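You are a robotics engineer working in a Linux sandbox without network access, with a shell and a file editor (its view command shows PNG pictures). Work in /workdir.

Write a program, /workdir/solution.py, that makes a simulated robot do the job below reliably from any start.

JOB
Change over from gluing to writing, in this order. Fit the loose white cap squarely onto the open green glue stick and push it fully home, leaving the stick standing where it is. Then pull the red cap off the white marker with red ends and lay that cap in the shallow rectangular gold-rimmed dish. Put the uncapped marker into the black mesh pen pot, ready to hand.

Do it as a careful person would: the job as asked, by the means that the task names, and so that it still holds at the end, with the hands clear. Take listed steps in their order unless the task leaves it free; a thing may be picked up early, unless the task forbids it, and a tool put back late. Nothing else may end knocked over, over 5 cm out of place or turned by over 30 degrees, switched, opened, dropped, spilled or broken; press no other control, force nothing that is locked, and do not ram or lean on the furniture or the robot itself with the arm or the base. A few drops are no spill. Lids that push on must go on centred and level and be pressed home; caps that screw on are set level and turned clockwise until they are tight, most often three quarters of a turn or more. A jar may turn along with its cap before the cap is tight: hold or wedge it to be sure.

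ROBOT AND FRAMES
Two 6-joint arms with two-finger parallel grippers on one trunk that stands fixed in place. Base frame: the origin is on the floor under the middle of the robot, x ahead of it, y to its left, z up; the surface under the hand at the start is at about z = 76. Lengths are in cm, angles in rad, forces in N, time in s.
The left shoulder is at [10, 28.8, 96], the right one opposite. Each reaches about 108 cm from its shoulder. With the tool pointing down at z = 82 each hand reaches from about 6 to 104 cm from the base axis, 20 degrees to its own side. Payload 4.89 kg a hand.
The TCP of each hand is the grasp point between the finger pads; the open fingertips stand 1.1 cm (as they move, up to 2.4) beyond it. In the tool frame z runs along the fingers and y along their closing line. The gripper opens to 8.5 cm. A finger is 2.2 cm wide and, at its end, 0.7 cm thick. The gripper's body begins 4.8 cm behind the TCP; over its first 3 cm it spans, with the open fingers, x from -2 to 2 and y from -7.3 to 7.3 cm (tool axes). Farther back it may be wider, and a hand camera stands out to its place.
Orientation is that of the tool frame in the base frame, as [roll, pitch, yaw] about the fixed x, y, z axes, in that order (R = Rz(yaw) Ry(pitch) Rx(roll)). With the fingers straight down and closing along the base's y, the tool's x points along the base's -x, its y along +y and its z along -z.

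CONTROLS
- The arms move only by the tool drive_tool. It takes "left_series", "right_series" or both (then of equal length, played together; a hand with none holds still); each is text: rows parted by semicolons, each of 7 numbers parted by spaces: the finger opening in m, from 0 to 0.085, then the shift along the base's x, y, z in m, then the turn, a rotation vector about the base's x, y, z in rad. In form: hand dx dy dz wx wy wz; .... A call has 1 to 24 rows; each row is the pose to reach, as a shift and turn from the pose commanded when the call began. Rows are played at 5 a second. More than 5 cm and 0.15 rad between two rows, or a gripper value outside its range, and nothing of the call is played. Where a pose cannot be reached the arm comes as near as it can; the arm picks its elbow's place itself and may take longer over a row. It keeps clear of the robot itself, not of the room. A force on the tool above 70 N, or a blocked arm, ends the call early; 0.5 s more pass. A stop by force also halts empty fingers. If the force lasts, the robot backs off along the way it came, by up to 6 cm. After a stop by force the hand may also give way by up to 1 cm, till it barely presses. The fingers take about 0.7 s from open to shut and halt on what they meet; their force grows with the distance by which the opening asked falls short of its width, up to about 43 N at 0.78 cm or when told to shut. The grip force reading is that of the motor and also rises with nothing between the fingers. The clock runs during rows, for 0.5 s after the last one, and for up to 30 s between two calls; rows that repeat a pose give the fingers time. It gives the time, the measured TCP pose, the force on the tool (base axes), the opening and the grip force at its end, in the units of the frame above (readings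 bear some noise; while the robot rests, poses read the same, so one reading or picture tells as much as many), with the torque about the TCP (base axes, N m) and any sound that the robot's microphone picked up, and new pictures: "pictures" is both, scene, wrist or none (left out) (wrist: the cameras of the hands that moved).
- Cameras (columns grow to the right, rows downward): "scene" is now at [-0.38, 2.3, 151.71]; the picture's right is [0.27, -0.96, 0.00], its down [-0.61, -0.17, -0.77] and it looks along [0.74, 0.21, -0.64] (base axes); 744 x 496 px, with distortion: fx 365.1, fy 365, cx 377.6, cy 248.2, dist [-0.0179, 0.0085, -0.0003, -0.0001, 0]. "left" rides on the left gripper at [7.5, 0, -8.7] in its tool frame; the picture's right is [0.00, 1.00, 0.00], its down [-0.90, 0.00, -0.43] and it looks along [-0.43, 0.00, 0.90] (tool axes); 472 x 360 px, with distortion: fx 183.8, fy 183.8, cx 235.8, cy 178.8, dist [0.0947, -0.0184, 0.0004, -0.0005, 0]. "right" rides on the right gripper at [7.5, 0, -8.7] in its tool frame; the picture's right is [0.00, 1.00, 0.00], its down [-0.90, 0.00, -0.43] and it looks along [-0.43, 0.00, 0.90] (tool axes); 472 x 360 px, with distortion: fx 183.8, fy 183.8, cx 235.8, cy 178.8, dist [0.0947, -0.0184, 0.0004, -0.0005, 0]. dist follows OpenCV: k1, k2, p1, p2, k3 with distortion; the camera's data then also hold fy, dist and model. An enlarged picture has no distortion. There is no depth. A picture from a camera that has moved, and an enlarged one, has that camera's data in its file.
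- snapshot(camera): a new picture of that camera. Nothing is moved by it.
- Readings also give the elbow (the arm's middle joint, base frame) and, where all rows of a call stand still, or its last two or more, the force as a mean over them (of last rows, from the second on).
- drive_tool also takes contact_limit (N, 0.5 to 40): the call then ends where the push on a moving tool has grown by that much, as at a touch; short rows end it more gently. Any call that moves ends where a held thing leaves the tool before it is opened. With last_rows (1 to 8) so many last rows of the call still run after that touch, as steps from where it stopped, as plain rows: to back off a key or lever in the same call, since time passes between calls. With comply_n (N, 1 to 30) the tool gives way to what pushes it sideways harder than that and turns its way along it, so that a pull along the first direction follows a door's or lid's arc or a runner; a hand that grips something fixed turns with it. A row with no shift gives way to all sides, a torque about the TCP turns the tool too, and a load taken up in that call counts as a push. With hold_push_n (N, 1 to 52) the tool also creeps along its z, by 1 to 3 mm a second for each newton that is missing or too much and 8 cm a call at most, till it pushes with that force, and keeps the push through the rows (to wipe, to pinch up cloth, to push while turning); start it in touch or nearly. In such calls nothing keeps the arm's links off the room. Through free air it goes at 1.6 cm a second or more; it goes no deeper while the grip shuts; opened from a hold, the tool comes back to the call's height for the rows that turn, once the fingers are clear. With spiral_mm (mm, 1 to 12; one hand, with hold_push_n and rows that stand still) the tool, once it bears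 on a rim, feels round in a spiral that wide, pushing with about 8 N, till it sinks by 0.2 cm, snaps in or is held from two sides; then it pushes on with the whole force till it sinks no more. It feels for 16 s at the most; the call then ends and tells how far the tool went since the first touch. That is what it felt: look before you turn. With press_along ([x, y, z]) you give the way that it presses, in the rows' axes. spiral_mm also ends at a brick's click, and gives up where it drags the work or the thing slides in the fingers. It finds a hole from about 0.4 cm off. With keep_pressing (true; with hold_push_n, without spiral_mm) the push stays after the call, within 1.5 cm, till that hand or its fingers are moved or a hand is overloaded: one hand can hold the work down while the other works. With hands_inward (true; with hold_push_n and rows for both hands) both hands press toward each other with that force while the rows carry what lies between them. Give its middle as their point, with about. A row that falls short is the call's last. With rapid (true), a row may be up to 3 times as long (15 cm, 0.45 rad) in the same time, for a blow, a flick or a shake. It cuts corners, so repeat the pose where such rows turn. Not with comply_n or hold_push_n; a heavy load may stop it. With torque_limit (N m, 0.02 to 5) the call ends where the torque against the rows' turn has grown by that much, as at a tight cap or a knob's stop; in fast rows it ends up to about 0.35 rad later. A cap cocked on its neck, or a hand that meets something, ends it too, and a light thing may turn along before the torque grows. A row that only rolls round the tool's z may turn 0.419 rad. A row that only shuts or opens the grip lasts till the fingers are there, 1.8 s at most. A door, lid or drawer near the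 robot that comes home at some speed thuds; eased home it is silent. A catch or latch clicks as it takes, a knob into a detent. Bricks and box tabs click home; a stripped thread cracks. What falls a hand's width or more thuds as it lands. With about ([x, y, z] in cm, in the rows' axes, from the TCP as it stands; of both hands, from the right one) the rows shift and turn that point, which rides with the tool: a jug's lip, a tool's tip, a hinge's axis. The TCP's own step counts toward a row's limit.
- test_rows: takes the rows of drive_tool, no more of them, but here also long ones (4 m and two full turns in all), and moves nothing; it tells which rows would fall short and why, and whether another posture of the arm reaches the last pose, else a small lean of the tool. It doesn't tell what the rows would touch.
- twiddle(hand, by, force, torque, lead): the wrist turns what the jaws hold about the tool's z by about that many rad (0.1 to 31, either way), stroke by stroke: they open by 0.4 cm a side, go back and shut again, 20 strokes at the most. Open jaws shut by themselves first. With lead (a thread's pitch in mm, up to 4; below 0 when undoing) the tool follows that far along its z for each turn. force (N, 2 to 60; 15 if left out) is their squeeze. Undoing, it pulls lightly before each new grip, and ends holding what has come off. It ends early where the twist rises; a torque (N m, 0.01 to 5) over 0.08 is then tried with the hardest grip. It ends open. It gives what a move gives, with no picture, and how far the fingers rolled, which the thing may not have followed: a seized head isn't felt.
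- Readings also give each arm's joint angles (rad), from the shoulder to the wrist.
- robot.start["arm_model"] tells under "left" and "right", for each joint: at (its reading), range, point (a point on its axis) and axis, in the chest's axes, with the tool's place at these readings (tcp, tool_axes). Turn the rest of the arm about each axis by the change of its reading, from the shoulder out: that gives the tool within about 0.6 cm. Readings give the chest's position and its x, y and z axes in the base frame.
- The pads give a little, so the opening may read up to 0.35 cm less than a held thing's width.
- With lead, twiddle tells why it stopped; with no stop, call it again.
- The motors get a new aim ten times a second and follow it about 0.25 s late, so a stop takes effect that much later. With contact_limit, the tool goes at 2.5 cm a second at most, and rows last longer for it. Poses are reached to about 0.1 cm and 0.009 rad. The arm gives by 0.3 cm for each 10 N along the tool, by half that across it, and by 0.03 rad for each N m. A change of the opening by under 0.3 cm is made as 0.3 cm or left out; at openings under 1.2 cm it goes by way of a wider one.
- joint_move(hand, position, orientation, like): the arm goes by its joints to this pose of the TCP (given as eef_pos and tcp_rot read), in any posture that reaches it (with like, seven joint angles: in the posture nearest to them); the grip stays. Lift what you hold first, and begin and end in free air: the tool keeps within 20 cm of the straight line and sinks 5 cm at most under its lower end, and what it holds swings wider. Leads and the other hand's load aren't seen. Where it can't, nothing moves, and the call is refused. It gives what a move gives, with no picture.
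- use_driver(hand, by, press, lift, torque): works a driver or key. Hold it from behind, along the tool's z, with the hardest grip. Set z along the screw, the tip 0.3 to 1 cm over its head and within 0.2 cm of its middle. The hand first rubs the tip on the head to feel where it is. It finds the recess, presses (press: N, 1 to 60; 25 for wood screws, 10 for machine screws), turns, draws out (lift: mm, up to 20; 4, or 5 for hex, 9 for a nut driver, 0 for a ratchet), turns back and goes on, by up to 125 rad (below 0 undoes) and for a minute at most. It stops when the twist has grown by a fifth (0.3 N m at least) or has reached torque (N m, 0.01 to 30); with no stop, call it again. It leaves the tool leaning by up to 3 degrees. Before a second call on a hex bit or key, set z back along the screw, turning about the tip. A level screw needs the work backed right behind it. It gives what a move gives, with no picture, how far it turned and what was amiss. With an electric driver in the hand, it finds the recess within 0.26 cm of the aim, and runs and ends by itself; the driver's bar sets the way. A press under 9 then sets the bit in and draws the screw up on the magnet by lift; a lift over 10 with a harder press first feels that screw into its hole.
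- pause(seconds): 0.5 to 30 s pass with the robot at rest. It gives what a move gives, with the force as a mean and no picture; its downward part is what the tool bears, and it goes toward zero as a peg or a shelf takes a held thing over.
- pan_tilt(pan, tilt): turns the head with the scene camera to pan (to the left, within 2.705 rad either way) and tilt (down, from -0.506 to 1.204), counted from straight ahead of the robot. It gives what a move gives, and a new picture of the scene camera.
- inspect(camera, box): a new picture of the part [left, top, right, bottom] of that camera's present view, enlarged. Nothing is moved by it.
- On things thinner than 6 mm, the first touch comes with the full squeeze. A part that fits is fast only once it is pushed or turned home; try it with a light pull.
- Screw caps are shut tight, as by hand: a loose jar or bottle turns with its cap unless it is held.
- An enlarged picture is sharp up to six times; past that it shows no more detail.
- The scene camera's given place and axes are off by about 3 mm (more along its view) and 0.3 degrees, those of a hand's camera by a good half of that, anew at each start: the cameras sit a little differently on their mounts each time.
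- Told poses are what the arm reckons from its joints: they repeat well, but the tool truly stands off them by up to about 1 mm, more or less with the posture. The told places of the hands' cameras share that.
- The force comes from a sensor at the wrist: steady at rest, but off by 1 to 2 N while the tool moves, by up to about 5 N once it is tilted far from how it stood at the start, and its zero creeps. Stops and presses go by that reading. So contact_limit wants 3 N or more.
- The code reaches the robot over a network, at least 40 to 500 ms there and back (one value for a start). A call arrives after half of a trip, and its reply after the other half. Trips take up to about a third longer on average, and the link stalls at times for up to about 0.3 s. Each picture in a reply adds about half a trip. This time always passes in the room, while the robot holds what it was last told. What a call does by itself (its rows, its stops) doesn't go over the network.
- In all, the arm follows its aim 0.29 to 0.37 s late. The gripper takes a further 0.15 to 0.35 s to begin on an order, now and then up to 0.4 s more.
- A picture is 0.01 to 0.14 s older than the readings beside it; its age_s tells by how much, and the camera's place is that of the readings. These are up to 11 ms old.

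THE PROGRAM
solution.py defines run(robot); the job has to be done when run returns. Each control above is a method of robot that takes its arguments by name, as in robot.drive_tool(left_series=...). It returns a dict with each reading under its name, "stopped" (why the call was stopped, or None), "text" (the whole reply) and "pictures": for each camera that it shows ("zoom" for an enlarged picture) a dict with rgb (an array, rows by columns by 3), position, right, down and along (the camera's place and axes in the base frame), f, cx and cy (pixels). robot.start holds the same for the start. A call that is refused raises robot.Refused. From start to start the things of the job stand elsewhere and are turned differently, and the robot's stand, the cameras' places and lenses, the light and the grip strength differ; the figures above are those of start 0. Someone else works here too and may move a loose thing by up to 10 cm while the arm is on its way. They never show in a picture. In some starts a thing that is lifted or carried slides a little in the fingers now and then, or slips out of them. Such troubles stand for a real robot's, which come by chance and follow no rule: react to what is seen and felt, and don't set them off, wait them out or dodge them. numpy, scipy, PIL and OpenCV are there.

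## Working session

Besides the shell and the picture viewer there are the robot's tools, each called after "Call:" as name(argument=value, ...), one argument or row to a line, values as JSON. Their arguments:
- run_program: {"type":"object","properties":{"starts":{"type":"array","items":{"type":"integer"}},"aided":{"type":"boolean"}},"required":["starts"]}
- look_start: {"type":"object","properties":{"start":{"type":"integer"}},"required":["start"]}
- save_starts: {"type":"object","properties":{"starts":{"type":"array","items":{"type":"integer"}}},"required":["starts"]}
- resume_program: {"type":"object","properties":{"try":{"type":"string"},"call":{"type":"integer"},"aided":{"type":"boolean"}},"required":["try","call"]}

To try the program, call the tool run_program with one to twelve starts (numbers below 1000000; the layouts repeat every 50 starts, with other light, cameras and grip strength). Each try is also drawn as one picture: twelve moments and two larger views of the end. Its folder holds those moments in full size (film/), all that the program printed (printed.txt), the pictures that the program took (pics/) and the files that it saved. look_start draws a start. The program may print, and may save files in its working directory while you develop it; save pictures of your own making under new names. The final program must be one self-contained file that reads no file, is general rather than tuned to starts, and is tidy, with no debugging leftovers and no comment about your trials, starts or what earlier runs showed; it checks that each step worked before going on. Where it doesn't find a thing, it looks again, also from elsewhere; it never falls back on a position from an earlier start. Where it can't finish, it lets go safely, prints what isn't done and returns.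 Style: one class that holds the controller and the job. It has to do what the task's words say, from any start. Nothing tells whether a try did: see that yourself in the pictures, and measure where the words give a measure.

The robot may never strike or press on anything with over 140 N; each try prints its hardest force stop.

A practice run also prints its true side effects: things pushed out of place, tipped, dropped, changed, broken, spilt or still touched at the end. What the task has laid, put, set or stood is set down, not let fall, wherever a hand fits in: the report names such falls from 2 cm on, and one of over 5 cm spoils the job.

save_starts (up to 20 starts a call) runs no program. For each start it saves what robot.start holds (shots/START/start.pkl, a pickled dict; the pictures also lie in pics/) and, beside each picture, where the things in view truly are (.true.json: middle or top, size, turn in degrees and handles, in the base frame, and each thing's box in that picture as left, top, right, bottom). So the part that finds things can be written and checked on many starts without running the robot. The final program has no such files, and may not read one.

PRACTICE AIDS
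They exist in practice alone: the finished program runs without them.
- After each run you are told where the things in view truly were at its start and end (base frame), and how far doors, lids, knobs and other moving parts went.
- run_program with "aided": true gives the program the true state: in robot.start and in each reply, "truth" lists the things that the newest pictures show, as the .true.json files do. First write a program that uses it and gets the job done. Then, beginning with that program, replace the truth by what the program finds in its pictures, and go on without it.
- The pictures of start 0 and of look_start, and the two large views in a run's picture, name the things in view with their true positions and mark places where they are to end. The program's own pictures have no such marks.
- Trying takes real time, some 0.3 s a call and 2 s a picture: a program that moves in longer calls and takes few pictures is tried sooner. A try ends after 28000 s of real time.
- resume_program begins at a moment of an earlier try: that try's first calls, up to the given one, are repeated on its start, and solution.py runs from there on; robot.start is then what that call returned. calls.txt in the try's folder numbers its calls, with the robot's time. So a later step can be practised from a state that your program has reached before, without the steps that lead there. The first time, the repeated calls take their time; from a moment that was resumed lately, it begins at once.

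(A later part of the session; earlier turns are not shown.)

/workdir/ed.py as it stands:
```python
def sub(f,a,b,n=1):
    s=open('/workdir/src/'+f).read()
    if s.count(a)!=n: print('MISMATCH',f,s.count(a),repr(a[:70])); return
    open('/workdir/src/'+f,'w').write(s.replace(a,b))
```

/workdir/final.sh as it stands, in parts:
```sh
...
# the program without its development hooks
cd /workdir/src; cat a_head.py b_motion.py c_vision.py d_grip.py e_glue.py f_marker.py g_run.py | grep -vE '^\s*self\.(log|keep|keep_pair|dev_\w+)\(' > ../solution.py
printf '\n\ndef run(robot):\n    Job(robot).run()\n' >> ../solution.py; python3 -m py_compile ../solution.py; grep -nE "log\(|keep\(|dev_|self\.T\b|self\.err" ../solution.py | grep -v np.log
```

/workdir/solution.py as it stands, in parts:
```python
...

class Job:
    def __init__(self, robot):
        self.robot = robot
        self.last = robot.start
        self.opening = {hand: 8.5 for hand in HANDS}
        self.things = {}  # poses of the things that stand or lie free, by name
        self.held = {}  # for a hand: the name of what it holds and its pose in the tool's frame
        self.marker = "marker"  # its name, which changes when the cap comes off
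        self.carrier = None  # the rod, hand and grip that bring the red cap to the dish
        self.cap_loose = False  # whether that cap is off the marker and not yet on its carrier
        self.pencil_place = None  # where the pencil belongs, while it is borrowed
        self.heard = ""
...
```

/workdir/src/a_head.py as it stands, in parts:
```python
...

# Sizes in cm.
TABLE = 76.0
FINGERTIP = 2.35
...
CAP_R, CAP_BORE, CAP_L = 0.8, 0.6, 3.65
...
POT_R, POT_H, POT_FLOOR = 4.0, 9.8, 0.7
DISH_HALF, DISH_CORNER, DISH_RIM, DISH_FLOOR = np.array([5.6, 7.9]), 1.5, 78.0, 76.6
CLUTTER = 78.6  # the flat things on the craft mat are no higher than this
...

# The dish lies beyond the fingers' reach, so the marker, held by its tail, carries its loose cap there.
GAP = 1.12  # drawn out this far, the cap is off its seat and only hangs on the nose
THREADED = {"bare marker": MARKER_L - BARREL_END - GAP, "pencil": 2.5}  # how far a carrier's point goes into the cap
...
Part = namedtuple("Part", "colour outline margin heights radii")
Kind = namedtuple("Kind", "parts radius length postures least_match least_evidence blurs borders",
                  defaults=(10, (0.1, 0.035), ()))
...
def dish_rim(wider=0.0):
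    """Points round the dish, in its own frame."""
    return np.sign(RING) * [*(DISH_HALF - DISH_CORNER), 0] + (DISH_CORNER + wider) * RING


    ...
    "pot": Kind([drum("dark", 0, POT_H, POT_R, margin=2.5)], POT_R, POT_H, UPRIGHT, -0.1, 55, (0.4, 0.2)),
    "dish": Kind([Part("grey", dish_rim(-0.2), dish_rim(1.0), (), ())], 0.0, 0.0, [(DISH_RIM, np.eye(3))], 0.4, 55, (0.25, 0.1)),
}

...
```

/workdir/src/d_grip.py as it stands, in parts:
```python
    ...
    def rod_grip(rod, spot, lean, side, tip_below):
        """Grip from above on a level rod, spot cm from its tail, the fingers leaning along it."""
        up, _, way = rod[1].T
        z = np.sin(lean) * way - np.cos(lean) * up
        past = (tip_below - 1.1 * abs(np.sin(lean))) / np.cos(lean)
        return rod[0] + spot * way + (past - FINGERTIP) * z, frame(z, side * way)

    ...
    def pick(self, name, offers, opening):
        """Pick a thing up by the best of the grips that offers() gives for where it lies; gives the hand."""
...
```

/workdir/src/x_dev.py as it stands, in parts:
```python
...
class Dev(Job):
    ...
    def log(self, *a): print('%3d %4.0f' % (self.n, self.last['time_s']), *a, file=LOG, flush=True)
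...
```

```bash
cd /workdir && cat src/d_grip.py src/e_glue.py src/g_run.py
```

```text
    # ---- picking up and setting down ----

    def room_for(self, hand, pose, opening, skip=()):
        """The arm's clearance on the way down to a pose; none at all where it does not reach."""
        angles = [self.solve(hand, pose[0] + rise * Z, pose[1], 0.25) for rise in (0, 4, HOVER)]
        if any(q is None for q in angles):
            return -np.inf
        spheres = np.vstack([self.arm_spheres(hand, q, opening) for q in angles])
        return min(self.clearance(spheres, skip), self.clearance(spheres[spheres[:, 3] > 1.5], skip, TABLE + 0.7))

    def best_pose(self, offers, opening, skip=()):
        """Of (hand, pose, cost) offers, the hand and the pose with room enough and the least cost."""
        best = None
        for hand, pose, cost in sorted(offers, key=lambda offer: offer[2]):
            if best is not None and 2.0 - cost <= best[0]:
                break
            room = self.room_for(hand, pose, opening, skip)
            if room > 0.1:
                merit = min(room, 2.0) - cost - 0.1 * abs(self.solve(hand, *pose)[5] - self.joints(hand)[5])
                if best is None or merit > best[0]:
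                    best = merit, hand, pose
        if best is None:
            raise Trouble("there is no room for a hand")
        return best[1:]

    @staticmethod
    def rod_grip(rod, spot, lean, side, tip_below):
        """Grip from above on a level rod, spot cm from its tail, the fingers leaning along it."""
        up, _, way = rod[1].T
        z = np.sin(lean) * way - np.cos(lean) * up
        past = (tip_below - 1.1 * abs(np.sin(lean))) / np.cos(lean)
        return rod[0] + spot * way + (past - FINGERTIP) * z, frame(z, side * way)

    def take(self, hand, name, pose):
        """Shut the fingers on a thing at this pose and note how it then lies between them."""
        if not -0.7 < self.fingers(hand, 0) - 2 * KINDS[name].radius < 0.45:
            raise Trouble("the fingers did not get the %s" % name)
        self.things.pop(name, None)
        self.note_hold(hand, name, pose)

    def release(self, hand, opening):
        self.held.pop(hand, None)
        self.fingers(hand, opening)

    def in_hand(self, hand):
        """Pose of what a hand holds."""
        return compose(self.pose(hand), self.held[hand][1])

    def tool_for(self, hand, pose):
        """Tool pose that brings what a hand holds to this pose."""
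        return compose(pose, inverse(self.held[hand][1]))

    def pick(self, name, offers, opening):
        """Pick a thing up by the best of the grips that offers() gives for where it lies; gives the hand."""
        hand, (p, R) = self.best_pose(offers(), opening, [name])
        for _ in range(4):
            self.park(OTHER[hand])
            self.opening[hand] = opening
            self.travel(hand, p + HOVER * Z, R)
            for other in list(self.things):
                if other != name and self.clearance(beads(p, p, 8, 1), set(self.things) - {other}) < 0:
                    self.spot(other, hand)
            moved, looked = self.confirm(name, hand), hand
            hand, (p, R) = self.best_pose(offers(), opening, [name])
            if moved < 2.5 and hand == looked:
                break
        else:
            raise Trouble("the %s does not stay in one place" % name)
        self.travel(hand, p + HOVER * Z, R)
        if self.move(hand, p, R, step=1.0, contact_limit=6, may_stop=True)["stopped"]:
            if self.pose(hand)[0][2] > p[2] + 0.9:
                raise Trouble("the fingers met something on the way to the %s" % name)
            self.shift(hand, 0.35 * Z)
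        self.take(hand, name, self.things[name])
        self.shift(hand, HOVER * Z, step=2.0)
        return hand

    def feel_down(self, hand, p, R, above, below):
        """Go straight down toward a pose, slowly near it, until something is felt; gives how far above it."""
        reply = self.move(hand, p + above * Z, R, step=1.0, contact_limit=5, may_stop=True)
        if not reply["stopped"]:
            reply = self.move(hand, p - below * Z, R, step=0.2, contact_limit=4, may_stop=True)
        return self.pose(hand)[0][2] - p[2] if reply["stopped"] else -np.inf

    def bare_spots(self):
        """Places that both arms reach where the head's camera saw nothing but the table's wood."""
        tones = self.classify("scene", self.head)["tones"]
        for x, y in itertools.product(range(50, 76, 4), range(-24, 40, 6)):
            around = self.pixels(tones, project(self.head, [x, y, TABLE] + np.vstack([3 * RING, 6 * RING])))
            if np.mean((np.hypot(*(around[:, :2] - WOOD).T) < 0.12) & (np.abs(around[:, 2]) < 0.35)) > 0.9:
                yield np.array([x, y, TABLE])

    def set_down(self, hand, *postures):
        """Put what a hand holds on a free spot, with the first of these axes that has room, turned as suits."""
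        name, here = self.held[hand][0], self.in_hand(hand)[0]
        kind, offers = KINDS[name], []
        for (rank, axes), spot, way in itertools.product(enumerate(postures), self.bare_spots(), RING[::2]):
            R = turn(azimuth(way) * Z) @ axes
            height = TABLE - self.outline(name, (np.zeros(3), R))[:, 2].min()
            pose = at_height(spot - kind.length / 2 * R[:, 2], height), R
            crowding = max(0, 14 - self.clearance(beads(spot, spot, 0, 1)))
            cost = 3 * rank + 0.2 * crowding + 0.02 * np.linalg.norm(spot - here) + 0.04 * abs(spot[1])
            cost += 1 - {"pencil": 1, "lid": -1}.get(name, 0) * R[0, 2]  # lying so, it is easily picked up again
            if name != "cap" or self.can_scoop(pose):
                offers.append((hand, self.tool_for(hand, pose), cost))
        self.place(hand, *self.best_pose(offers, 2 * kind.radius + 1.6)[1])

    def place(self, hand, p, R):
        """Lower what a hand holds to the table, which it meets at this pose of the tool, and let go."""
        name, hold = self.held[hand]
        self.travel(hand, p + 7 * Z, R)
        self.feel_down(hand, p, R, 1.2, 0.8)
        foot, axes = compose((p, R), hold)
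        if name != "lid":
            foot, axes = at_height(foot, KINDS[name].postures[0][0]), frame(heading(azimuth(axes[:, 2])), Z)
        self.things[name] = foot, axes
        self.release(hand, 2 * KINDS[name].radius + 1.6)
        self.shift(hand, HOVER * Z, step=2.0)

    def put_back(self, hand):
        """Set down what a hand holds in the posture that has the fingers steepest; a marker's tail stays raised."""
        name, (_, axes) = self.held[hand]
        way = axes[:, 2]
        down = max([np.cross(way, Y), np.cross(Y, way)] + [way, -way] * (name == "lid"), key=lambda v: v[2])
        slopes = (0.0, 0.2) if down[2] > 0.6 else (0.2, 0.35, 0.6)
        self.set_down(hand, *[frame(-down - slope * way, Y).T @ axes for slope in slopes])

    def free_hands(self, keep=()):
        """Take the hands away from whatever they are at, and set down what they hold but for the things to keep."""
        holders = list(self.held)[:1]
        for hand in HANDS:
            if hand not in holders:
                self.release(hand, min(8.5, self.last[hand + "_width"] + 2))
                self.withdraw(hand)
        for hand in holders:
            self.rise(hand)
            if self.held[hand][0] not in keep:
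                self.put_back(hand)
                self.park(hand)

    # ---- the glue stick ----

    def reaches_stick(self, hand):
        return self.solve(hand, self.things["stick"][0] + 18 * Z, frame(-Z, -X), 0.25) is not None

    def lid_grips(self):
        """Grips from above on a lid with its mouth down; else best leaning ones, to give it a quarter turn."""
        foot, axes = self.things["lid"]
        for hand in HANDS:
            cost = 0.01 * np.linalg.norm(foot - self.shoulder(hand))
            if axes[2, 2] > 0.5:
                cost += 0 if self.reaches_stick(hand) else 5
                for way in RING:
                    yield hand, (foot + (LID_H + 0.2) * Z, frame(-Z, way)), cost
                continue
            for back in RING if axes[2, 2] < -0.5 else [axes[:, 2]]:
                for lean, side, extra in ((0.93, Z, 0.0), (0.64, -Z, 0.8)):
                    z = -np.sin(lean) * back - np.cos(lean) * Z
                    yield hand, (foot + LID_H / 2 * axes[:, 2] + (0.5 - FINGERTIP) * z, frame(z, side)), cost + extra
            if axes[2, 2] > -0.5:
                for lean, side in itertools.product((0, -0.4, 0.4), (1, -1)):
                    grip = self.rod_grip((foot, frame(axes[:, 2], Z)), LID_H / 2, lean, side, 1.0)
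                    yield hand, grip, cost + 5 + abs(lean)

    def pick_lid(self):
        """Pick the lid up with its mouth down, righting it first if need be; gives the hand."""
        for _ in range(6):
            hand = self.pick("lid", self.lid_grips, 4.2)
            axes, z = self.in_hand(hand)[1], self.pose(hand)[1][:, 2]
            if axes[2, 2] > 0.5 and self.reaches_stick(hand):
                return hand
            if axes[2, 2] < 0.5 and z[2] > -0.85:
                axes = turn(np.pi / 2 * unit(np.cross(Z, z))) @ axes
            self.set_down(hand, axes)
        raise Trouble("the lid cannot be stood on its mouth")

    def aim_lid(self, hand):
        """Hold the lid over the glue, in line with the stick; gives the tool's pose with the lid on its seat."""
        for _ in range(6):
            seat = self.things["stick"][0] + SEAT * Z
            p, R = self.tool_for(hand, (seat, self.in_hand(hand)[1]))
            if np.linalg.norm(p + 6 * Z - self.pose(hand)[0]) > 3:
                offers = [(hand, self.tool_for(hand, (seat, frame(Z, way))), 0.0) for way in RING]
                _, (p, R) = self.best_pose(offers, 4.0, ["stick"])
                self.travel(hand, p + 6 * Z, R)
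            else:
                self.move(hand, p + 6 * Z, R, step=1.0)
            lid, stick = self.outline("lid", self.in_hand(hand)), self.things["stick"]
            picture = self.look(hand, np.vstack([lid, self.outline("stick", stick)]))
            stick, quality, _ = self.fit("stick", stick, [picture], hidden=[lid])
            if quality < KINDS["stick"].least_match:
                self.confirm("stick", hand)
                continue
            self.things["stick"] = stick
            self.check_lid(hand, picture)
            self.dev_aim(hand, self.in_hand(hand), stick, quality, 0)
            if np.hypot(*(stick[0] - self.in_hand(hand)[0])[:2]) < 0.2:
                return self.tool_for(hand, (stick[0] + SEAT * Z, self.in_hand(hand)[1]))
        raise Trouble("the lid does not come in line with the stick")

    def press(self, hand, force):
        self.play({hand: [self.pose(hand)] * 8}, hold_push_n=force, may_stop=True)

    def seat_lid(self, hand):
        for aside in (0 * Y, Y, -Y, X, -X):
            p, R = self.aim_lid(hand)
            height = self.feel_down(hand, p + 0.15 * R @ aside, R, 2.2, 0.6)
            self.log('touch %.2f' % height, self.last[hand + '_wrist_force'])
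            if -0.6 < height < 0.6:
                break
            self.shift(hand, 4 * Z, step=1.0)
        else:
            raise Trouble("the lid does not go onto the stick")
        self.things["capped stick"] = self.things.pop("stick")
        self.heard = ""
        self.press(hand, 24)
        self.log('pushed %.2f' % (self.pose(hand)[0][2] - p[2]), self.last[hand + '_wrist_force'], self.T.get('glue stick cap', {}).get('centre'), self.T.get('glue stick', {}).get('centre'))
        self.release(hand, 4.0)
        self.shift(hand, 6 * Z, step=1.5)
        self.confirm("capped stick", hand)

    def press_lid(self):
        """Push the lid home from above with shut fingers, and check that its top is as low as it should be."""
        hand = self.look_closely("capped stick")
        top = self.things["capped stick"][0] + (CAPPED_H + FINGERTIP) * Z
        _, (p, R) = self.best_pose([(hand, (top, frame(-Z, way)), 0.0) for way in RING], 0.0, ["capped stick"])
        self.opening[hand] = 0.0
        self.travel(hand, p + 4 * Z, R)
        height = self.feel_down(hand, p, R, 1.2, 0.5)
        if not np.isfinite(height):
            del self.things["capped stick"]
            raise Trouble("the lid is not on the stick")
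        if height < 1.0:
            self.press(hand, 28)
            self.shift(hand, 1.5 * Z, step=0.5)
            height = self.feel_down(hand, p, R, 1.0, 0.5)
        self.log('top %.2f' % height)
        self.shift(hand, 5 * Z, step=1.5)
        if abs(height) > 0.2:
            raise Trouble("the lid is not home")

    def cap_glue(self):
        if "capped stick" not in self.things:
            self.survey("stick", "marker", "pot", "lid")
            if self.things["lid"][1][2, 2] < 0.5:
                self.look_closely("lid")
            self.seat_lid(self.pick_lid())
        if "snap" not in self.heard:
            self.press_lid()

    # ---- the job ----

    def persist(self, step, keep=()):
        """Try a step until it works, clearing up after each trouble; tells whether it did."""
        for attempt in range(ATTEMPTS):
            try:
                if attempt:
                    self.free_hands(keep)
                step()
                return True
            except (Trouble, self.robot.Refused) as trouble:
                print("Trouble:", trouble)
                self.log('TROUBLE', trouble)
        return False

    def run(self):
        capped = self.persist(self.cap_glue)
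        laid = capped and self.persist(self.uncap_marker, keep=("bare marker", "pencil"))
        returned = not self.pencil_place or self.persist(self.return_pencil)
        stowed = laid and self.persist(self.stow_marker, keep=("bare marker",))
        cleared = self.persist(self.free_hands)
        undone = [words for done, words in ((capped, "push the white cap home on the glue stick"),
                                            (laid, "lay the marker's red cap in the dish"),
                                            (returned, "put the pencil back"),
                                            (stowed, "put the uncapped marker into the pen pot"),
                                            (cleared, "clear the hands")) if not done]
        print("Not done: " + "; ".join(undone) if undone else "Done.")
```

```bash
cd /workdir && sed -n 1,250p src/f_marker.py
```

```text
    # ---- the marker, from hand to hand ----

    def clash(self, one, two):
        """Whether two hands with these poses would be in each other's way."""
        hands = [self.hand_spheres(None, *pose, 3.4) for pose in (one, two)]
        return self.apart(*(spheres[spheres[:, 3] > 1.5] for spheres in hands)) < 1.1

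    def rod_grips(self, name, rod):
        """Grips from above on a lying marker or pencil at this pose, and their costs."""
        spots = np.arange(5, 8.6 if name == "bare marker" else 12.1, 0.5)
        for spot, lean, side in itertools.product(spots, (0, -0.35, -0.7, 0.35, 0.5, 0.7), (1, -1)):
            cost = 0.08 * abs(spot - KINDS[name].length / 2) + max(-lean, 4 * lean) + 0.5 * (side < 0)
            yield self.rod_grip(rod, spot, lean, side, min(KINDS[name].radius, 0.6)), cost

    def giving_grips(self, name, taker, grip):
        """Offers to pick up a rod, best those that leave this grip free for the taker."""
        for pose, cost in self.rod_grips(name, self.things[name]):
            yield OTHER[taker], pose, cost + 6 * self.clash(pose, compose(self.things[name], grip))
            yield taker, pose, cost + 6

    def meeting(self, tail_hand, visits):
        """A level pose for the marker in free air, where each hand reaches these poses in the marker's frame."""
        for z, x, y, angle in itertools.product((93, 99, 105), (56, 62, 50), (-6, 0, -12), (0.8, 1.1, 0.5)):
            marker = np.array([x, y * INWARD[tail_hand], z]), frame(heading(angle * INWARD[tail_hand]), Z)
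            angles = [[self.solve(hand, *compose(marker, visit), 0.3) for visit in visits[hand]] for hand in HANDS]
            if all(q is not None and abs(q[5]) < 2.98 for q in angles[0] + angles[1]):
                arms = [np.vstack([self.arm_spheres(hand, q, 3.4) for q in qs]) for hand, qs in zip(HANDS, angles)]
                if (self.clearance(np.vstack(arms), floor=TABLE + 3) > 3
                        and self.apart(*(arm[arm[:, 3] > 1.5] for arm in arms)) > 0.8):
                    return marker
        raise Trouble("there is no place for the hands to meet")

    def hand_over(self, giver, tail_hand, grip, *later):
        """Pass the marker to the other hand, which takes this grip; the giver is to reach the later ones."""
        taker, name = OTHER[giver], self.held[giver][0]
        away = compose(grip, (-6 * Z, np.eye(3)))
        self.check_rod(giver)
        marker = self.meeting(tail_hand, {giver: [inverse(self.held[giver][1]), *later], taker: [grip, away]})
        self.log('meeting', marker[0], marker[1][:, 2])
        self.travel(giver, *self.tool_for(giver, marker))
        if self.check_rod(giver) > 0.5:
            self.move(giver, *self.tool_for(giver, marker))
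        self.opening[taker] = 3.4
        self.travel(taker, *compose(self.in_hand(giver), away))
        for _ in range(3):
            self.move(taker, *compose(self.in_hand(giver), grip), step=1.5)
            self.take(taker, name, self.in_hand(giver))
            self.check_rod(taker)
            if np.linalg.norm(self.held[taker][1][0] - inverse(grip)[0]) < (0.2 if taker == tail_hand else 0.7):
                break
            self.held[giver] = name, compose(inverse(self.pose(giver)), self.in_hand(taker))
            self.release(taker, 3.4)
        else:
            raise Trouble("the %s hand gets no good hold of the %s" % (taker, name))
        self.release(giver, 3.4)

    @staticmethod
    def tail_grip(bite, dip):
        """Grip on a rod's last bite cm, in its own frame, with the fingers dip steeper than it."""
        R = turn(-dip * Y)
        return bite * Z - R @ [0.6, 0, FINGERTIP], R

    def take_by_tail(self, name, hand, grip):
        """Bring a lying rod into this hand, by way of the other one; gives that one's grip on a marker's cap."""
        for _ in range(3):
            giver = self.pick(name, lambda: self.giving_grips(name, hand, grip), 3.4)
            rod = self.held[giver][1]
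            if giver != hand and not self.clash(inverse(rod), grip):
                cap_grip = self.rod_grip(ORIGIN, 11.5, 0, np.sign(rod[1][0, 2]), CAP_R)
                self.hand_over(giver, hand, grip, cap_grip)
                return cap_grip
            self.set_down(giver, frame(X, Z))
        raise Trouble("the %s cannot be brought into the %s hand" % (name, hand))

    def gap(self, holder):
        """How far the other hand has drawn the cap off the marker in this one."""
        tail, axes = self.in_hand(holder)
        return (self.in_hand(OTHER[holder])[0] - tail) @ axes[:, 2]

    def pull_cap(self, holder, cap_grip):
        """Pull the cap off its seat with the free hand, and leave it hanging on the nose."""
        puller = OTHER[holder]
        self.check_rod(holder)
        marker = self.in_hand(holder)
        way = marker[1][:, 2]
        self.move(puller, *compose(marker, cap_grip), step=2.0)
        self.take(puller, "marker", marker)
        self.heard = ""
        self.shift(puller, 0.9 * way, step=0.3)
        if "pop" not in self.heard:
            raise Trouble("the cap did not come off")
        self.marker = "bare marker"
        self.held[holder] = self.marker, self.held[holder][1]
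        for _ in range(6):
            if abs(GAP - self.gap(holder)) < 0.04:
                break
            self.shift(puller, (GAP - self.gap(holder)) * way)
        self.dev_gap(holder, 'after')
        self.release(puller, 3.6)
        self.withdraw(puller)

    # ---- a cap that lies on the table ----

    def scoop_offers(self, cap, name, hand, grip):
        """Tool poses that have a rod's point inside of a cap that lies so, if that points away from the arm."""
        ahead, depth = cap[1][:, 2], THREADED[name]
        if ahead @ heading(self.outward(hand, cap[0])) > 0.93:
            for slope, roll in itertools.product((0.13, 0.2, 0.28), (0, -0.2, 0.2)):
                way = heading(azimuth(ahead), slope)
                tail = cap[0] + (depth - KINDS[name].length) * way + max(0.1, depth * slope - 0.28) * Z
                yield hand, compose((tail, turn(roll * way) @ frame(way, Z)), grip), 5 * slope + abs(roll)

    def can_scoop(self, cap):
        return any(all(self.room_for(hand, (p - back * cap[1][:, 2], R), 1.4, ["cap"]) > 1 for back in (0, 9))
                   for hand, (p, R), _ in self.scoop_offers(cap, *self.carrier))

    def scoop_pose(self, hand):
        """The tool's pose with the held rod in the cap, and the cap's direction."""
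        cap, (name, hold) = self.things["cap"], self.held[hand]
        _, (p, R) = self.best_pose(self.scoop_offers(cap, name, hand, inverse(hold)), 1.4, ["cap"])
        return p, R, cap[1][:, 2]

    def lifts_cap(self, hand):
        """Raise the held rod, point first, and tell whether the cap comes along."""
        (p, R), way = self.pose(hand), self.in_hand(hand)[1][:, 2]
        R = turn(1.3 * np.cross(way, heading(azimuth(way)))) @ R
        for rise in range(5, 17):
            if self.room_for(hand, (p + rise * Z, R), 1.4, ["cap"]) > 1:
                break
        self.move(hand, p + rise * Z, R, step=0.8, swivel=0.04)
        return self.carries_cap(hand)

    def unload_cap(self, hand):
        """Rest the cap that hangs on the marker on a free spot, and draw the nose out of it."""
        spots = sorted(self.bare_spots(), key=lambda spot: -spot[0] + 0.3 * np.linalg.norm(spot - self.pose(hand)[0]))
        caps = ((spot + CAP_R * Z, frame(heading(self.outward(hand, spot)), Z)) for spot in spots
                if self.clearance(beads(spot, spot, 0, 1)) > 7)
        cap = next((cap for cap in caps if self.can_scoop(cap)), None)
        if cap is None:
            raise Trouble("there is no free spot for the red cap")
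        self.things["cap"] = cap
        for higher in (0.2, 0.05, 0.4):
            self.check_rod(hand, slack=0.0)
            p, R, ahead = self.scoop_pose(hand)
            self.travel(hand, p + 6 * Z, R, step=3.0, swivel=0.1)
            self.move(hand, p + higher * Z, step=0.6)
            self.dev_thread(hand)
            self.shift(hand, -4.5 * ahead - 0.4 * Z, step=0.4)
            self.dev_thread(hand)
            if not self.lifts_cap(hand):
                self.cap_loose = True
                return
        raise Trouble("the red cap does not come off the nose")

    def scoop_cap(self, hand):
        """Slide the held rod's point into the lying cap and lift that."""
        for higher in (0, 0.2, -0.2):
            for _ in range(3):
                p, R, ahead = self.scoop_pose(hand)
                self.travel(hand, p - 6 * ahead + HOVER * Z, R)
                self.check_rod(hand, slack=0.0)
                p, R, ahead = self.scoop_pose(hand)
                self.move(hand, p - 6 * ahead + 1.5 * Z, R, step=1.5)
                if self.confirm("cap", hand) < 1.5:
                    break
            p, R, ahead = self.scoop_pose(hand)
            self.move(hand, p - 4 * ahead + (higher + 0.5) * Z, R, step=0.7)
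            self.dev_thread(hand)
            self.move(hand, p + higher * Z, step=0.4)
            self.dev_thread(hand)
            if self.lifts_cap(hand):
                del self.things["cap"]
                return
        raise Trouble("the red cap does not go onto the point")

    def fetch_cap(self):
        """Take the carrier from the table, and with it the cap if that lies there."""
        name, hand, grip = self.carrier
        self.free_hands()
        cap = self.things.get("cap")
        self.survey("capped stick", "pot", "dish", *sorted({"bare marker", name}))
        if cap:
            self.things["cap"] = cap
        self.cap_loose = self.locate("cap")
        if self.cap_loose and not self.can_scoop(self.things["cap"]):
            self.pick("cap", lambda: [(each, self.rod_grip(self.things["cap"], CAP_L / 2, lean, side, CAP_R - 0.1), abs(lean))
                                      for each in HANDS for lean in (0, -0.5, 0.5) for side in (1, -1)], 3.6)
            self.free_hands()
        self.take_by_tail(name, hand, grip)
        self.withdraw(OTHER[hand])
        if self.cap_loose:
            self.scoop_cap(hand)
            self.cap_loose = False

    def homeward_grips(self):
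        """Offers to pick up the pencil, best those with which a hand also reaches its place."""
        here, there = (self.rod_grips("pencil", rod) for rod in (self.things["pencil"], self.pencil_place))
        for ((pose, cost), (home, _)), hand in itertools.product(zip(here, there), HANDS):
            yield hand, pose, cost + 9 * (self.room_for(hand, home, 3.4, ["pencil"]) < 0.3)

    def return_pencil(self):
        self.free_hands()
        self.survey("capped stick", "pot", "pencil", self.marker)
        hand = self.pick("pencil", self.homeward_grips, 3.4)
        self.check_rod(hand)
        self.place(hand, *self.tool_for(hand, self.pencil_place))
        if self.confirm("pencil", hand) > 3:
            raise Trouble("the pencil is not back in its place")
        self.pencil_place = None

    # ---- the dish ----

    @staticmethod
    def nib(name, pose):
        return pose[0] + KINDS[name].length * pose[1][:, 2]

    def reach(self, lane, depth, height, aside=0.0, level=False):
        """Joint angles that bring the nib this far past the dish's rim or as near as may be, and that depth."""
        R = turn(level * lane.slope * np.cross(lane.way, Z)) @ lane.axes
        start = at_height(lane.entry + aside * INWARD[lane.hand] * np.cross(Z, lane.way), height) - R @ lane.nib
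        near, far, trial, found = depth - 25, depth, depth, None
        while far - near > 0.02:
            q = self.solve(lane.hand, start + trial * lane.way, R, 0.06)
            near, far, found = (near, trial, found) if q is None else (trial, far, q)
            trial = (near + far) / 2
        if found is None:
            raise Trouble("the dish is out of reach")
        return found, near

    @staticmethod
    def stripping_height(lane, depth):
        """The nib's height at which the rod clears the dish's rim and the cap does not."""
        return DISH_RIM + lane.radius + 0.18 - depth * np.tan(lane.slope)

    def lane_room(self, lane, angles):
        """The arm's least clearance at these joint angles, not counting the fingertips and the marker."""
        spheres = np.vstack([self.arm_spheres(lane.hand, q, 1.4) for q in angles])
        return self.clearance(spheres[spheres[:, 3] > 1.5], ["dish", "marker"], CLUTTER)

    def lane(self, hand, name, hold):
        """The best clear way into the dish's near corner for a rod held so, and its merit."""
        centre, axes = self.things["dish"]
        entry = centre + axes[:, :2] @ (np.sign([-axes[0, 0], -INWARD[hand] * axes[1, 1]]) * (DISH_HALF - [0, 2.2]))
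        way, best = hold[1][:, 2], (None, -np.inf)
        for swing, slope in itertools.product((0, -0.07, 0.07), np.radians(np.arange(8, 21))):
            bearing = self.outward(hand, entry) + swing
            z = heading(bearing, slope + np.arcsin(way[0]))
            R = turn(-0.15 * INWARD[hand] * z) @ frame(z, Z)
            lane = Lane(hand, self.nib(name, hold), KINDS[name].radius, entry, heading(bearing), R, slope)
```

```bash
cd /workdir && sed -n 251,480p src/f_marker.py; cat src/x_dev.py
```

```text
            height = self.stripping_height(lane, 0)
            depth = self.reach(lane, DEEP, height)[1]
            merit = min(depth, DEEP - 0.3) - max(0.26 - slope, 6 * (slope - 0.26)) - 2 * abs(swing)
            if depth > 0.3 and merit > best[1]:
                places = [(depth, self.stripping_height(lane, depth)), (-1, height), *((-1, 83.5, v) for v in VIEWS)]
                if self.lane_room(lane, [self.reach(lane, *place)[0] for place in places]) > 0.6:
                    best = lane, merit
        return best

    def choose_carrier(self):
        """The rod, hand and grip on the rod's tail that bring the cap into the dish; the marker if it will do."""
        for name in ("bare marker", "pencil"):
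            offers = []
            for hand, bite, dip in itertools.product(HANDS, (0.6, 1.2, 1.8), (0.35, 0.45, 0.55)):
                _, merit = self.lane(hand, name, inverse(self.tail_grip(bite, dip)))
                offers.append((merit + 0.2 * (bite - dip), hand, bite, dip))
            merit, hand, bite, dip = max(offers)
            self.log('hold', max(offers))
            if np.isfinite(merit):
                return name, hand, self.tail_grip(bite, dip)
        raise Trouble("the dish is out of reach")

    def glide(self, lane, *places, step=0.5):
        """Lead the nib through these places (depth, height, aside) of a lane."""
        angles = [self.joints(lane.hand)] + [self.reach(lane, *place)[0] for place in places]
        passed = [q for a, b in zip(angles, angles[1:]) for q in np.linspace(a, b, 6)[1:]]
        self.log('glide room %.1f' % self.lane_room(lane, passed)) if self.lane_room(lane, passed) < 0.6 else 0
        if self.lane_room(lane, passed) < -0.3:
            raise Trouble("the %s arm has no room at the dish" % lane.hand)
        self.play({lane.hand: [pose for a, b in zip(angles, angles[1:]) for pose in self.arc(lane.hand, a, b, step)]})

    def inset(self, point):
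        """How far a point is inside of the dish's outer edge, seen from above."""
        centre, axes = self.things["dish"]
        beyond = np.abs((point - centre) @ axes[:, :2]) - DISH_HALF + DISH_CORNER
        return DISH_CORNER - np.linalg.norm(np.maximum(beyond, 0)) - min(beyond.max(), 0)

    def best_lane(self, hand):
        lane, _ = self.lane(hand, *self.held[hand])
        if lane is None:
            raise Trouble("the dish is out of reach")
        return lane

    def approach_dish(self, hand):
        """Carry the marker, level so that the cap stays on, to a place from which the camera sees the dish."""
        lane = self.best_lane(hand)
        for height in range(84, 102, 2):
            q = self.reach(lane, -2, height, 2, level=True)[0]
            if self.clearance(self.arm_spheres(hand, q), floor=CLUTTER) > 2:
                break
        self.log('hover', height)
        self.travel(hand, *self.chain(hand, q)[:2], step=3.0, swivel=0.1)
        return lane

    def carries_cap(self, hand):
        """Whether the cap hangs on the held rod: then the red near its point is wider than the rod itself."""
        rod = self.in_hand(hand)
        middle = self.nib(self.held[hand][0], rod) - 1.0 * rod[1][:, 2]
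        picture = self.look(hand, middle + 3 * RING)
        self.keep('nose', items=[('bare marker', self.in_hand(hand))])
        across, up, _ = frame(middle - picture["position"], self.pose(hand)[1][:, 1]).T
        lines = [project(picture, middle + height * up + np.outer(steps(0.1, 14), across)) for height in steps(0.1, 10)]
        widths = [0.1 * np.sum(self.pixels(picture["colours"]["red"], line) > 0) for line in lines]
        self.log('nose %.2f' % np.percentile(widths, 70))
        return np.percentile(widths, 70) > 1.1

    def strip_cap(self, lane, lower):
        """Rest the cap in the dish and draw the nose out of it."""
        depth = self.reach(lane, DEEP, self.stripping_height(lane, 0))[1]
        self.log('lane', np.degrees(lane.slope), depth, lane.entry, lane.nib)
        self.glide(lane, (-1, 84), (depth, 84), step=1.0)
        if self.confirm("dish", lane.hand) > 1.0:
            raise Trouble("the dish has moved")
        self.glide(lane, (depth, 80.5), step=1.0)
        self.dev_state(lane, 'over')
        self.glide(lane, *[(at, self.stripping_height(lane, at) - lower) for at in (depth, -1)], (-1.5, 81))
        self.dev_state(lane, 'stripped')
        self.glide(lane, (-1, 83.5, VIEWS[0]), step=1.5)

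    def view_dish(self, hand, points):
        """A picture in which the held marker and the dish's near wall count neither for nor against the cap."""
        picture, (centre, axes) = self.look(hand, points), self.things["dish"]
        red = picture["colours"]["red"]
        least = np.full_like(red, -1)
        for rim, value in (np.vstack([dish_rim(0.1), dish_rim() - 1.5 * Z]), 0), (dish_rim(-0.5), -1):
            self.paint(least, project(picture, centre + rim @ axes.T), value)
        np.maximum(red, least, out=red)
        (tail, axes), rod = self.in_hand(hand), drum("red", 0, KINDS[self.held[hand][0]].length + 1, 0.75)
        self.paint(red, project(picture, tail + rod.outline @ axes.T), 0)
        return picture

    def see_cap(self, lane):
        """The cap's pose in or at the dish, from two pictures."""
        spot = lane.entry + 2.5 * lane.way
        for height, span in ((83.5, 6), (87, 11)):
            pictures = []
            for aside in VIEWS:
                self.glide(lane, (-1, height, aside), step=1.5)
                self.confirm("dish", lane.hand)
                pictures.append(self.view_dish(lane.hand, spot + span * RING))
            zone, eye = np.add.outer(spot[:2], [-span - 1, span + 1]).ravel(), pictures[0]["position"]
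            fits = [self.fit("cap", compose((p + rise * unit(eye - p), R), end), pictures, (X, Y, Z), (Z, R[:, 1]))
                    for p, R in self.candidates("cap", pictures[0], zone, (), 2) for rise in (0.0, 0.8, 1.8)
                    for end in (ORIGIN, (CAP_L * Z, frame(-Z, X)))]
            self.keep_pair(pictures, lane)
            fits = [fit for fit in fits if fit[1] > KINDS["cap"].least_match]
            if fits:
                self.dev_cap(max(fits, key=lambda fit: fit[2]))
                return max(fits, key=lambda fit: fit[2])[0]
        self.cap_loose = True
        raise Trouble("the red cap is not to be seen at the dish")

    def nudge_cap(self, lane, lip, way, higher):
        """Put the nib on the lower lip of the leaning cap's mouth and walk that over the rim."""
        ahead, across, low = heading(azimuth(way)), INWARD[lane.hand] * np.cross(Z, lane.way), DISH_RIM + 0.3
        drop = max(0.0, lip[2] - low)
        end = at_height(lip + (1.8 * drop + 1.3) * ahead, low)
        points = np.array([lip - 0.9 * way, lip, at_height(lip + 1.8 * drop * ahead, low), end]) - lane.entry
        places = [(point @ lane.way, DISH_RIM + point[2] + higher, point @ across) for point in points]
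        depth, aside = self.reach(lane, *places[-1])[1], places[-1][2]
        self.glide(lane, (places[0][0], 82, places[0][2]), places[0], step=1.0)
        self.dev_state(lane, 'before')
        self.glide(lane, *places[1:], step=0.25)
        self.dev_state(lane, 'pushed')
        self.glide(lane, (depth, low + 0.35, aside), (places[0][0] - 0.3, low + 0.9, places[0][2]), (-1.5, 82))
        self.dev_state(lane, 'after')

    def lay_cap(self, hand):
        """Leave the cap in the dish, and see to it that it lies there and does not lean on the rim."""
        lane = self.approach_dish(hand)
        for lower in (0, 0.15, 0.3):
            if not self.pencil_place:
                self.check_rod(hand)
            if not self.carries_cap(hand):
                break
            self.confirm("dish", hand)
            lane = self.best_lane(hand)
            self.strip_cap(lane, lower)
        for higher in (0, -0.1, 0.15, -0.15, 0.05, 0, None):
            mouth, axes = self.see_cap(lane)
            lip = mouth - (CAP_BORE - 0.12) * frame(axes[:, 2], Z)[:, 0]
            self.log('lip', lip, self.inset(lip))
            if lip[2] < DISH_RIM - 0.2 or not -1.0 < self.inset(lip) < 1.3 or higher is None:
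                break
            if self.pencil_place:
                higher -= 0.18  # its thin point has to meet the lip's very edge
            self.check_rod(hand, slack=0.0)
            self.nudge_cap(lane._replace(nib=self.nib(*self.held[hand])), lip, axes[:, 2], higher)
        middle = mouth + CAP_L / 2 * axes[:, 2]
        self.log('inset %.2f' % self.inset(middle), middle)
        if self.inset(middle) < 0.7 or middle[2] > DISH_RIM + 0.7:
            raise Trouble("the red cap is not in the dish")

    def uncap_marker(self):
        if self.marker == "marker":
            self.survey("capped stick", "pot", "dish", "marker")
            for name in ("capped stick", "pot", "dish"):
                self.look_closely(name)
            name, hand, grip = self.carrier = self.choose_carrier()
            self.pencil_place = None
            if name == "pencil":
                self.survey("capped stick", "pot", "dish", "marker", name)
                self.look_closely(name)
                self.pencil_place = self.things[name]
            self.pull_cap(hand, self.take_by_tail("marker", hand, grip))
        if self.pencil_place and not self.cap_loose and "bare marker" in (name for name, _ in self.held.values()):
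            self.unload_cap(*self.held)
        if self.cap_loose or not self.held:
            self.fetch_cap()
        self.lay_cap(*self.held)

    # ---- the pen pot ----

    def pot_offers(self, hand):
        """Tool poses that stand the held marker in the pot, clear of its rim."""
        floor, down = self.things["pot"][0] + POT_FLOOR * Z, np.sign(self.held[hand][1][1][2, 2])
        for slope, way, spin in itertools.product((0.15, 0.32, 0.5), RING[::2], RING[::2]):
            up = unit(Z + slope * way)
            marker = floor - 4.5 * slope * way + (down > 0) * MARKER_L * up, frame(-down * up, spin)
            pose = self.tool_for(hand, marker)
            if self.solve(hand, *pose, 0.25) is not None:
                spheres = self.hand_spheres(hand, *pose, 3.0)
                x, y, z = (spheres[:, :3] - self.things["pot"][0]).T
                gap = np.min(np.hypot(np.hypot(x, y) - POT_R, np.maximum(z - POT_H, 0)) - spheres[:, 3])
                if gap > 0.5:
                    yield hand, pose, max(0, 1.5 - gap) + slope

    def marker_in_pot(self):
        """Whether one of the marker's red ends shows in the pot's mouth."""
        hand = self.look_closely("pot")
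        mouth = self.things["pot"][0] + np.vstack([POT_R * RING + POT_H * Z, (POT_R + 1) * RING + MARKER_L * Z])
        picture = self.look(hand, mouth)
        inside = np.zeros(picture["rgb"].shape[:2], np.uint8)
        self.paint(inside, project(picture, mouth), 1)
        self.keep('pot', items=[('pot', self.things['pot'])]); self.log('in pot %.4f' % np.mean(picture["colours"]["red"][inside > 0] > 0.5))
        return np.mean(picture["colours"]["red"][inside > 0] > 0.5) > 0.004

    def stand_in_pot(self, hand):
        for _ in range(4):
            _, (p, R) = self.best_pose(self.pot_offers(hand), 3.0, ["pot"])
            self.travel(hand, p + HOVER * Z, R)
            if max(self.check_rod(hand), self.confirm("pot", hand)) < 0.6:
                break
        _, (p, R) = self.best_pose(self.pot_offers(hand), 3.0, ["pot"])
        self.travel(hand, p + HOVER * Z, R)
        height = self.feel_down(hand, p, R, 1.5, 0.8)
        self.log('pot floor %.2f' % height, R[:, 2])
        if height > 1.5 or self.confirm("pot", hand) > 1.5:
            raise Trouble("the marker did not go into the pot")
        self.release(hand, 3.0)
        self.shift(hand, HOVER * Z, step=2.0)

    def stow_marker(self):
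        if not self.held:
            self.survey("capped stick", "pot")
            if self.marker_in_pot():
                return
            self.survey("capped stick", "pot", self.marker)
            hand = "left" if self.things["pot"][0][1] > 0 else "right"
            self.take_by_tail(self.marker, hand, self.tail_grip(1.5, 0.4))
            self.withdraw(OTHER[hand])
        (hand,) = self.held
        if not any(self.room_for(hand, pose, 3.0, ["pot"]) > 0.1 for _, pose, _ in self.pot_offers(hand)):
            self.hand_over(hand, hand, self.rod_grip(ORIGIN, 7.7, -0.9, -1, 0.6))
            self.withdraw(hand)
        self.stand_in_pot(*self.held)
        if not self.marker_in_pot():
            raise Trouble("the marker is not in the pot")

# ---- dev ----
import pickle, time
NAMES = {'stick': 'glue stick', 'capped stick': 'glue stick', 'lid': 'glue stick cap', 'marker': 'red marker', 'bare marker': 'red marker',
         'cap': 'red marker cap', 'pot': 'pen pot', 'pencil': 'pencil', 'capped pencil': 'pencil', 'dish': 'gold-rimmed dish'}
MID = {'stick': 4.15, 'capped stick': 4.15, 'lid': 1.35, 'marker': 6.1, 'bare marker': 6.1, 'cap': 1.85, 'pot': 4.9, 'pencil': 8.6, 'capped pencil': 8.6, 'dish': -0.9}
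np.set_printoptions(precision=2, suppress=True, linewidth=170)
PASSIVE = False
STATE = None
LOG = open('log.txt', 'w')
class Dev(Job):
    records = []; n = 0; T = {}; quality = 0
    def log(self, *a): print('%3d %4.0f' % (self.n, self.last['time_s']), *a, file=LOG, flush=True)
    def call(self, name, **k):
        self.states[self.n] = self.dump()
        r = Job.call(self, name, **k); self.n += 1
        if r.get('truth'): self.T = {t['name']: t for t in r['truth']}
        h = [l for l in r['text'].split('\n') if 'heard' in l]
        if r.get('stopped') or h: self.log('   ', (r.get('stopped') or '')[:90], *h)
        return r
    states = {}
    def dump(self):
        slim = lambda p: dict(p, rgb=p['rgb'].shape)
        d = {a: b for a, b in self.__dict__.items() if a not in ('robot', 'last', 'pic', 'T')}
        d['head'] = slim(d['head']); d['mounts'] = {h: slim(m) for h, m in d['mounts'].items()}
        if 'lane_now' in d: d['lane_now'] = tuple(d['lane_now'])
        return pickle.dumps(d)
    def err(self, name, pose):
        t = self.T.get(NAMES[name])
        if t is None: return 'notruth'
        return '%s tilt %s' % (pose[0] + MID[name] * pose[1][:, 2] - t['centre'], t['tilt'])
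    def look(self, camera, points=None):
        p = Job.look(self, camera, points); self.pic = p; self.cam = camera
        return p
    def keep(self, tag, **k):
        p = {a: b for a, b in self.pic.items() if a not in ('colours', 'tones')}
        p['rgb'] = cv2.imencode('.png', p['rgb'])[1]
        self.records.append(dict(tag=tag, n=self.n, pic=p, cam=self.cam, grey=self.grey, T=dict(self.T), things=dict(self.things), held=dict(self.held),
                                 last={k: v for k, v in self.last.items() if 'width' in k}, tools={h: self.pose(h) for h in HANDS}, **k))
    def keep_pair(self, pictures, lane):
        for p in pictures: self.pic = p; self.keep('pair', lane=tuple(lane), red=np.int8(100 * p['colours']['red']))
    def fit(self, *a, **k):
        r = Job.fit(self, *a, **k); self.fitted = r; return r
    def measure(self, name, camera, pose):
        ok = Job.measure(self, name, camera, pose)
        self.log('measure', name, camera, 'q %.2f s %.0f' % self.fitted[1:], 'z', self.fitted[0][1][:, 2], '' if ok else 'REJECT', self.err(name, self.fitted[0]))
        self.keep('measure', name=name, pose=pose)
        return ok
    def take(self, hand, name, pose):
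        try: Job.take(self, hand, name, pose)
        finally: self.log('take', hand, name, 'w', self.last[hand + '_width'], 'F', self.last[hand + '_grasp_force'], self.err(name, self.in_hand(hand)) if hand in self.held else '')
    def check_rod(self, hand, **k):
        name, before = self.held[hand][0], self.in_hand(hand)
        d = Job.check_rod(self, hand, **k); p, R = self.held[hand][1]
        self.log('hold', hand, name, 'moved %.2f q %.2f' % (d, min(s[1] for s in self.seen)), '(%.2f %.2f)' % tuple(s[0] for s in self.seen), p, 'ang %.1f' % np.degrees(np.arctan2(R[0, 2], R[2, 2])), 'err', self.err(name, self.in_hand(hand)))
        self.keep('hold', hand=hand, name=name, before=before, items=[(name, self.in_hand(hand))], hidden=())
        return d
    def check_lid(self, hand, picture):
        before = self.in_hand(hand)
        try: Job.check_lid(self, hand, picture)
        finally:
            self.log('hold', hand, 'lid', 'moved %.2f q %.2f s %.0f' % (np.linalg.norm(self.fitted[0][0] - before[0]), *self.fitted[1:]), 'err', self.err('lid', self.fitted[0]))
            self.keep('hold', hand=hand, name='lid', before=before, items=[('lid', self.fitted[0])])
    def dev_aim(self, hand, lid, stick, a, b):
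        self.keep('aim', items=[('lid', lid), ('stick', stick)]); self.log('aim %.2f %.2f' % (a, b), 'lid', self.err('lid', lid), 'stick', self.err('stick', stick), 'off', stick[0] - lid[0])
    def dev_gap(self, holder, tag):
        a = OTHER[holder]; cap, mk = compose(self.in_hand(a), (BARREL_END * Z, np.eye(3))), self.in_hand(holder)
        pic = self.look(a, np.vstack([self.outline('cap', cap), self.outline('cap', (cap[0] - 3 * cap[1][:, 2], cap[1]))]))
        self.keep('gap', items=[('cap', cap), ('bare marker', mk)], holder=holder, told=self.gap(holder))
        t = self.T; d = np.array(t['red marker cap']['centre']) - t['red marker']['centre'] if 'red marker cap' in t and 'red marker' in t else np.zeros(3)
        self.log('gap', tag, 'told %.2f' % self.gap(holder), 'true %.2f' % (np.linalg.norm(d) - 5.3), 'w', self.last[a + '_width'], self.last[holder + '_width'])
    def dev_state(self, lane, tag, picture=False):
        h = lane.hand; p, R = self.pose(h); nib = p + R @ lane.nib
        if picture:
            self.look(h, np.vstack([at_height(lane.entry, 78) + 2 * X + 4 * RING, nib + 2 * RING])); self.keep('state', what=tag, lane=tuple(lane), items=[('bare marker', self.in_hand(h))])
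        d = self.T.get('gold-rimmed dish'); c = self.T.get('red marker cap'); m = self.T.get('red marker')
        f = lambda v: '(%.1f %.1f %.2f)' % (v[0] - d['centre'][0] + 5.6, (v[1] - d['centre'][1]) * INWARD[h] + 7.9, v[2])
        self.log(tag, 'nib', f(nib), 'cap', c and '%s %s %s' % (f(c['centre']), c['tilt'], c['yaw']), 'mk', m and m['tilt'], self.err('bare marker', self.in_hand(h)) if picture else '')
    def travel(self, hand, *a, **k):
        self.slope = []; Job.travel(self, hand, *a, **k)
    def play(self, paths, *a, **k):
        for h, path in paths.items():
            if self.held.get(h, [0])[0] in ('bare marker', 'pencil') and len(path) > 15 and not getattr(self, 'laid', 0):
                s = [-np.degrees(np.arcsin((R @ self.held[h][1][1])[2, 2])) for p, R in path]
                if max(s) > 20 and max(s) < 50: self.log('slope', min(s), max(s))
        return Job.play(self, paths, *a, **k)
    def lay_cap(self, hand):
        Job.lay_cap(self, hand); self.laid = 1
    def dev_thread(self, hand):
        cap, pen = self.things['cap'], self.in_hand(hand)
        name = self.held[hand][0]; self.look(hand, self.nib(name, pen) + 5 * RING); self.keep('thread', items=[('cap', cap), (name, pen)])
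        self.log('thread', 'cap', self.err('cap', cap), 'pencil', self.err(name, pen), self.last[hand + '_wrist_force'])
    def dev_fitted(self, *f): self.fitted = f
    def dev_seen(self, *s): self.seen = getattr(self, 'seen', [s])[-1:] + [s]
    def dev_cap(self, best):
        self.keep('cap', items=[('cap', best[0])]); self.log('cap q %.2f s %.0f' % best[1:], best[0][1][:, 2], self.err('cap', best[0]))
def run(robot):
    if STATE:
        import base64
        j = Dev.__new__(Dev); j.__dict__.update(pickle.loads(base64.b64decode(STATE))); j.robot = robot; j.last = robot.start
        for p in [j.head, *j.mounts.values()]: p['rgb'] = np.zeros(p['rgb'], np.uint8)
        if hasattr(j, 'lane_now'): j.lane_now = Lane(*j.lane_now)
    else: j = Dev(robot)
    try: j.run()
    except Exception as e:
        import traceback; j.log(traceback.format_exc()); print("EXC", e)
    finally:
        pickle.dump(j.records, open('rec.pkl', 'wb')); j.states[j.n] = j.dump(); pickle.dump(j.states, open('states.pkl', 'wb')); j.log('cpu %.0f' % time.process_time())
```

```bash
cd /workdir && cp -r src old/src_v10 && cat > /tmp/tidy.py <<'EOF'
import sys; sys.path.insert(0,'/workdir')
from ed import sub
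s=open('/workdir/src/a_head.py').read()
doc='''"""Change over from gluing to writing.

The white lid is pressed onto the glue stick, the marker's red cap is pulled off and laid in the dish, and the
uncapped marker is stood in the pen pot. Things are found by fitting coloured models of them to the pictures.

The dish lies beyond the fingers' reach, so the marker, held by its tail, carries its loose cap there on its nose.
Where even that is too short, the longer pencil is borrowed as the carrier and then put back.

Lengths are in cm. A pose is a pair (place, axes); a round thing's z runs from its foot or tail to its top or point.
"""
'''
if not s.startswith('"""'): open('/workdir/src/a_head.py','w').write(doc+s)
sub('a_head.py','DISH_HALF, DISH_CORNER, DISH_RIM, DISH_FLOOR = np.array([5.6, 7.9]), 1.5, 78.0, 76.6','DISH_HALF, DISH_CORNER, DISH_RIM = np.array([5.6, 7.9]), 1.5, 78.0')
sub('a_head.py','# Sizes in cm.\n','')
sub('a_head.py',"# The dish lies beyond the fingers' reach, so the marker, held by its tail, carries its loose cap there.\n",'')
sub('a_head.py','class Job:\n','class Job:\n    """The controller of the two arms, and the job that they do."""\n\n')
sub('a_head.py','''    "dish": Kind([Part("grey", dish_rim(-0.2), dish_rim(1.0), (), ())], 0.0, 0.0, [(DISH_RIM, np.eye(3))], 0.4, 55, (0.25, 0.1)),''',
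'''    "dish": Kind([Part("grey", dish_rim(-0.2), dish_rim(1.0), (), ())],
                 0.0, 0.0, [(DISH_RIM, np.eye(3))], 0.4, 55, (0.25, 0.1)),''')
sub('e_glue.py','(0 * Y, Y, -Y, X, -X)','(np.zeros(3), Y, -Y, X, -X)')
sub('f_marker.py','''            self.pick("cap", lambda: [(each, self.rod_grip(self.things["cap"], CAP_L / 2, lean, side, CAP_R - 0.1), abs(lean))
                                      for each in HANDS for lean in (0, -0.5, 0.5) for side in (1, -1)], 3.6)
''','''            self.pick("cap", self.cap_grips, 3.6)
''')
sub('f_marker.py','''    def fetch_cap(self):
''','''    def cap_grips(self):
        for hand, lean, side in itertools.product(HANDS, (0, -0.5, 0.5), (1, -1)):
            yield hand, self.rod_grip(self.things["cap"], CAP_L / 2, lean, side, CAP_R - 0.1), abs(lean)

    def fetch_cap(self):
''')
sub('g_run.py','''            except (Trouble, self.robot.Refused) as trouble:
                print("Trouble:", trouble)
''','''            except Exception as trouble:  # whatever it was, the hands are still to be cleared
                print("Trouble:", trouble)
                self.dev_trace(trouble)
''')
sub('x_dev.py','    def dev_fitted(','''    def dev_trace(self, e):
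        if not isinstance(e, (Trouble, self.robot.Refused)):
            import traceback; self.log('EXCEPTION', traceback.format_exc()); print('EXC', e)
    def dev_fitted(''')
for f in ('c_vision.py','d_grip.py'):
    s=open('/workdir/src/'+f).read()
    if not s.startswith('\n'): open('/workdir/src/'+f,'w').write('\n'+s)
EOF
python3 /tmp/tidy.py; ./final.sh; python3 - <<'EOF'
L=open('/workdir/solution.py').read().split('\n')
for i,l in enumerate(L,1):
    if len(l)>120: print('long',i,len(l))
    if l!=l.rstrip(): print('trail',i)
for i in range(2,len(L)-1):
    if L[i-1]=='' and L[i]=='' and L[i+1].startswith(' '): print('double',i)
    if L[i].lstrip().startswith(('def ','@','# ----')) and L[i-1]!='' and not L[i-1].lstrip().startswith(('@','"""','class')) : print('noblank',i,L[i])
print(len(L))
EOF
python3 -m pyflakes solution.py 2>&1 | head; python3 -m pycodestyle --max-line-length=120 solution.py 2>&1 | head
```

```text
MISMATCH a_head.py 0 'class Job:\n'
1541
python3.13: No module named pyflakes
python3.13: No module named pycodestyle
```

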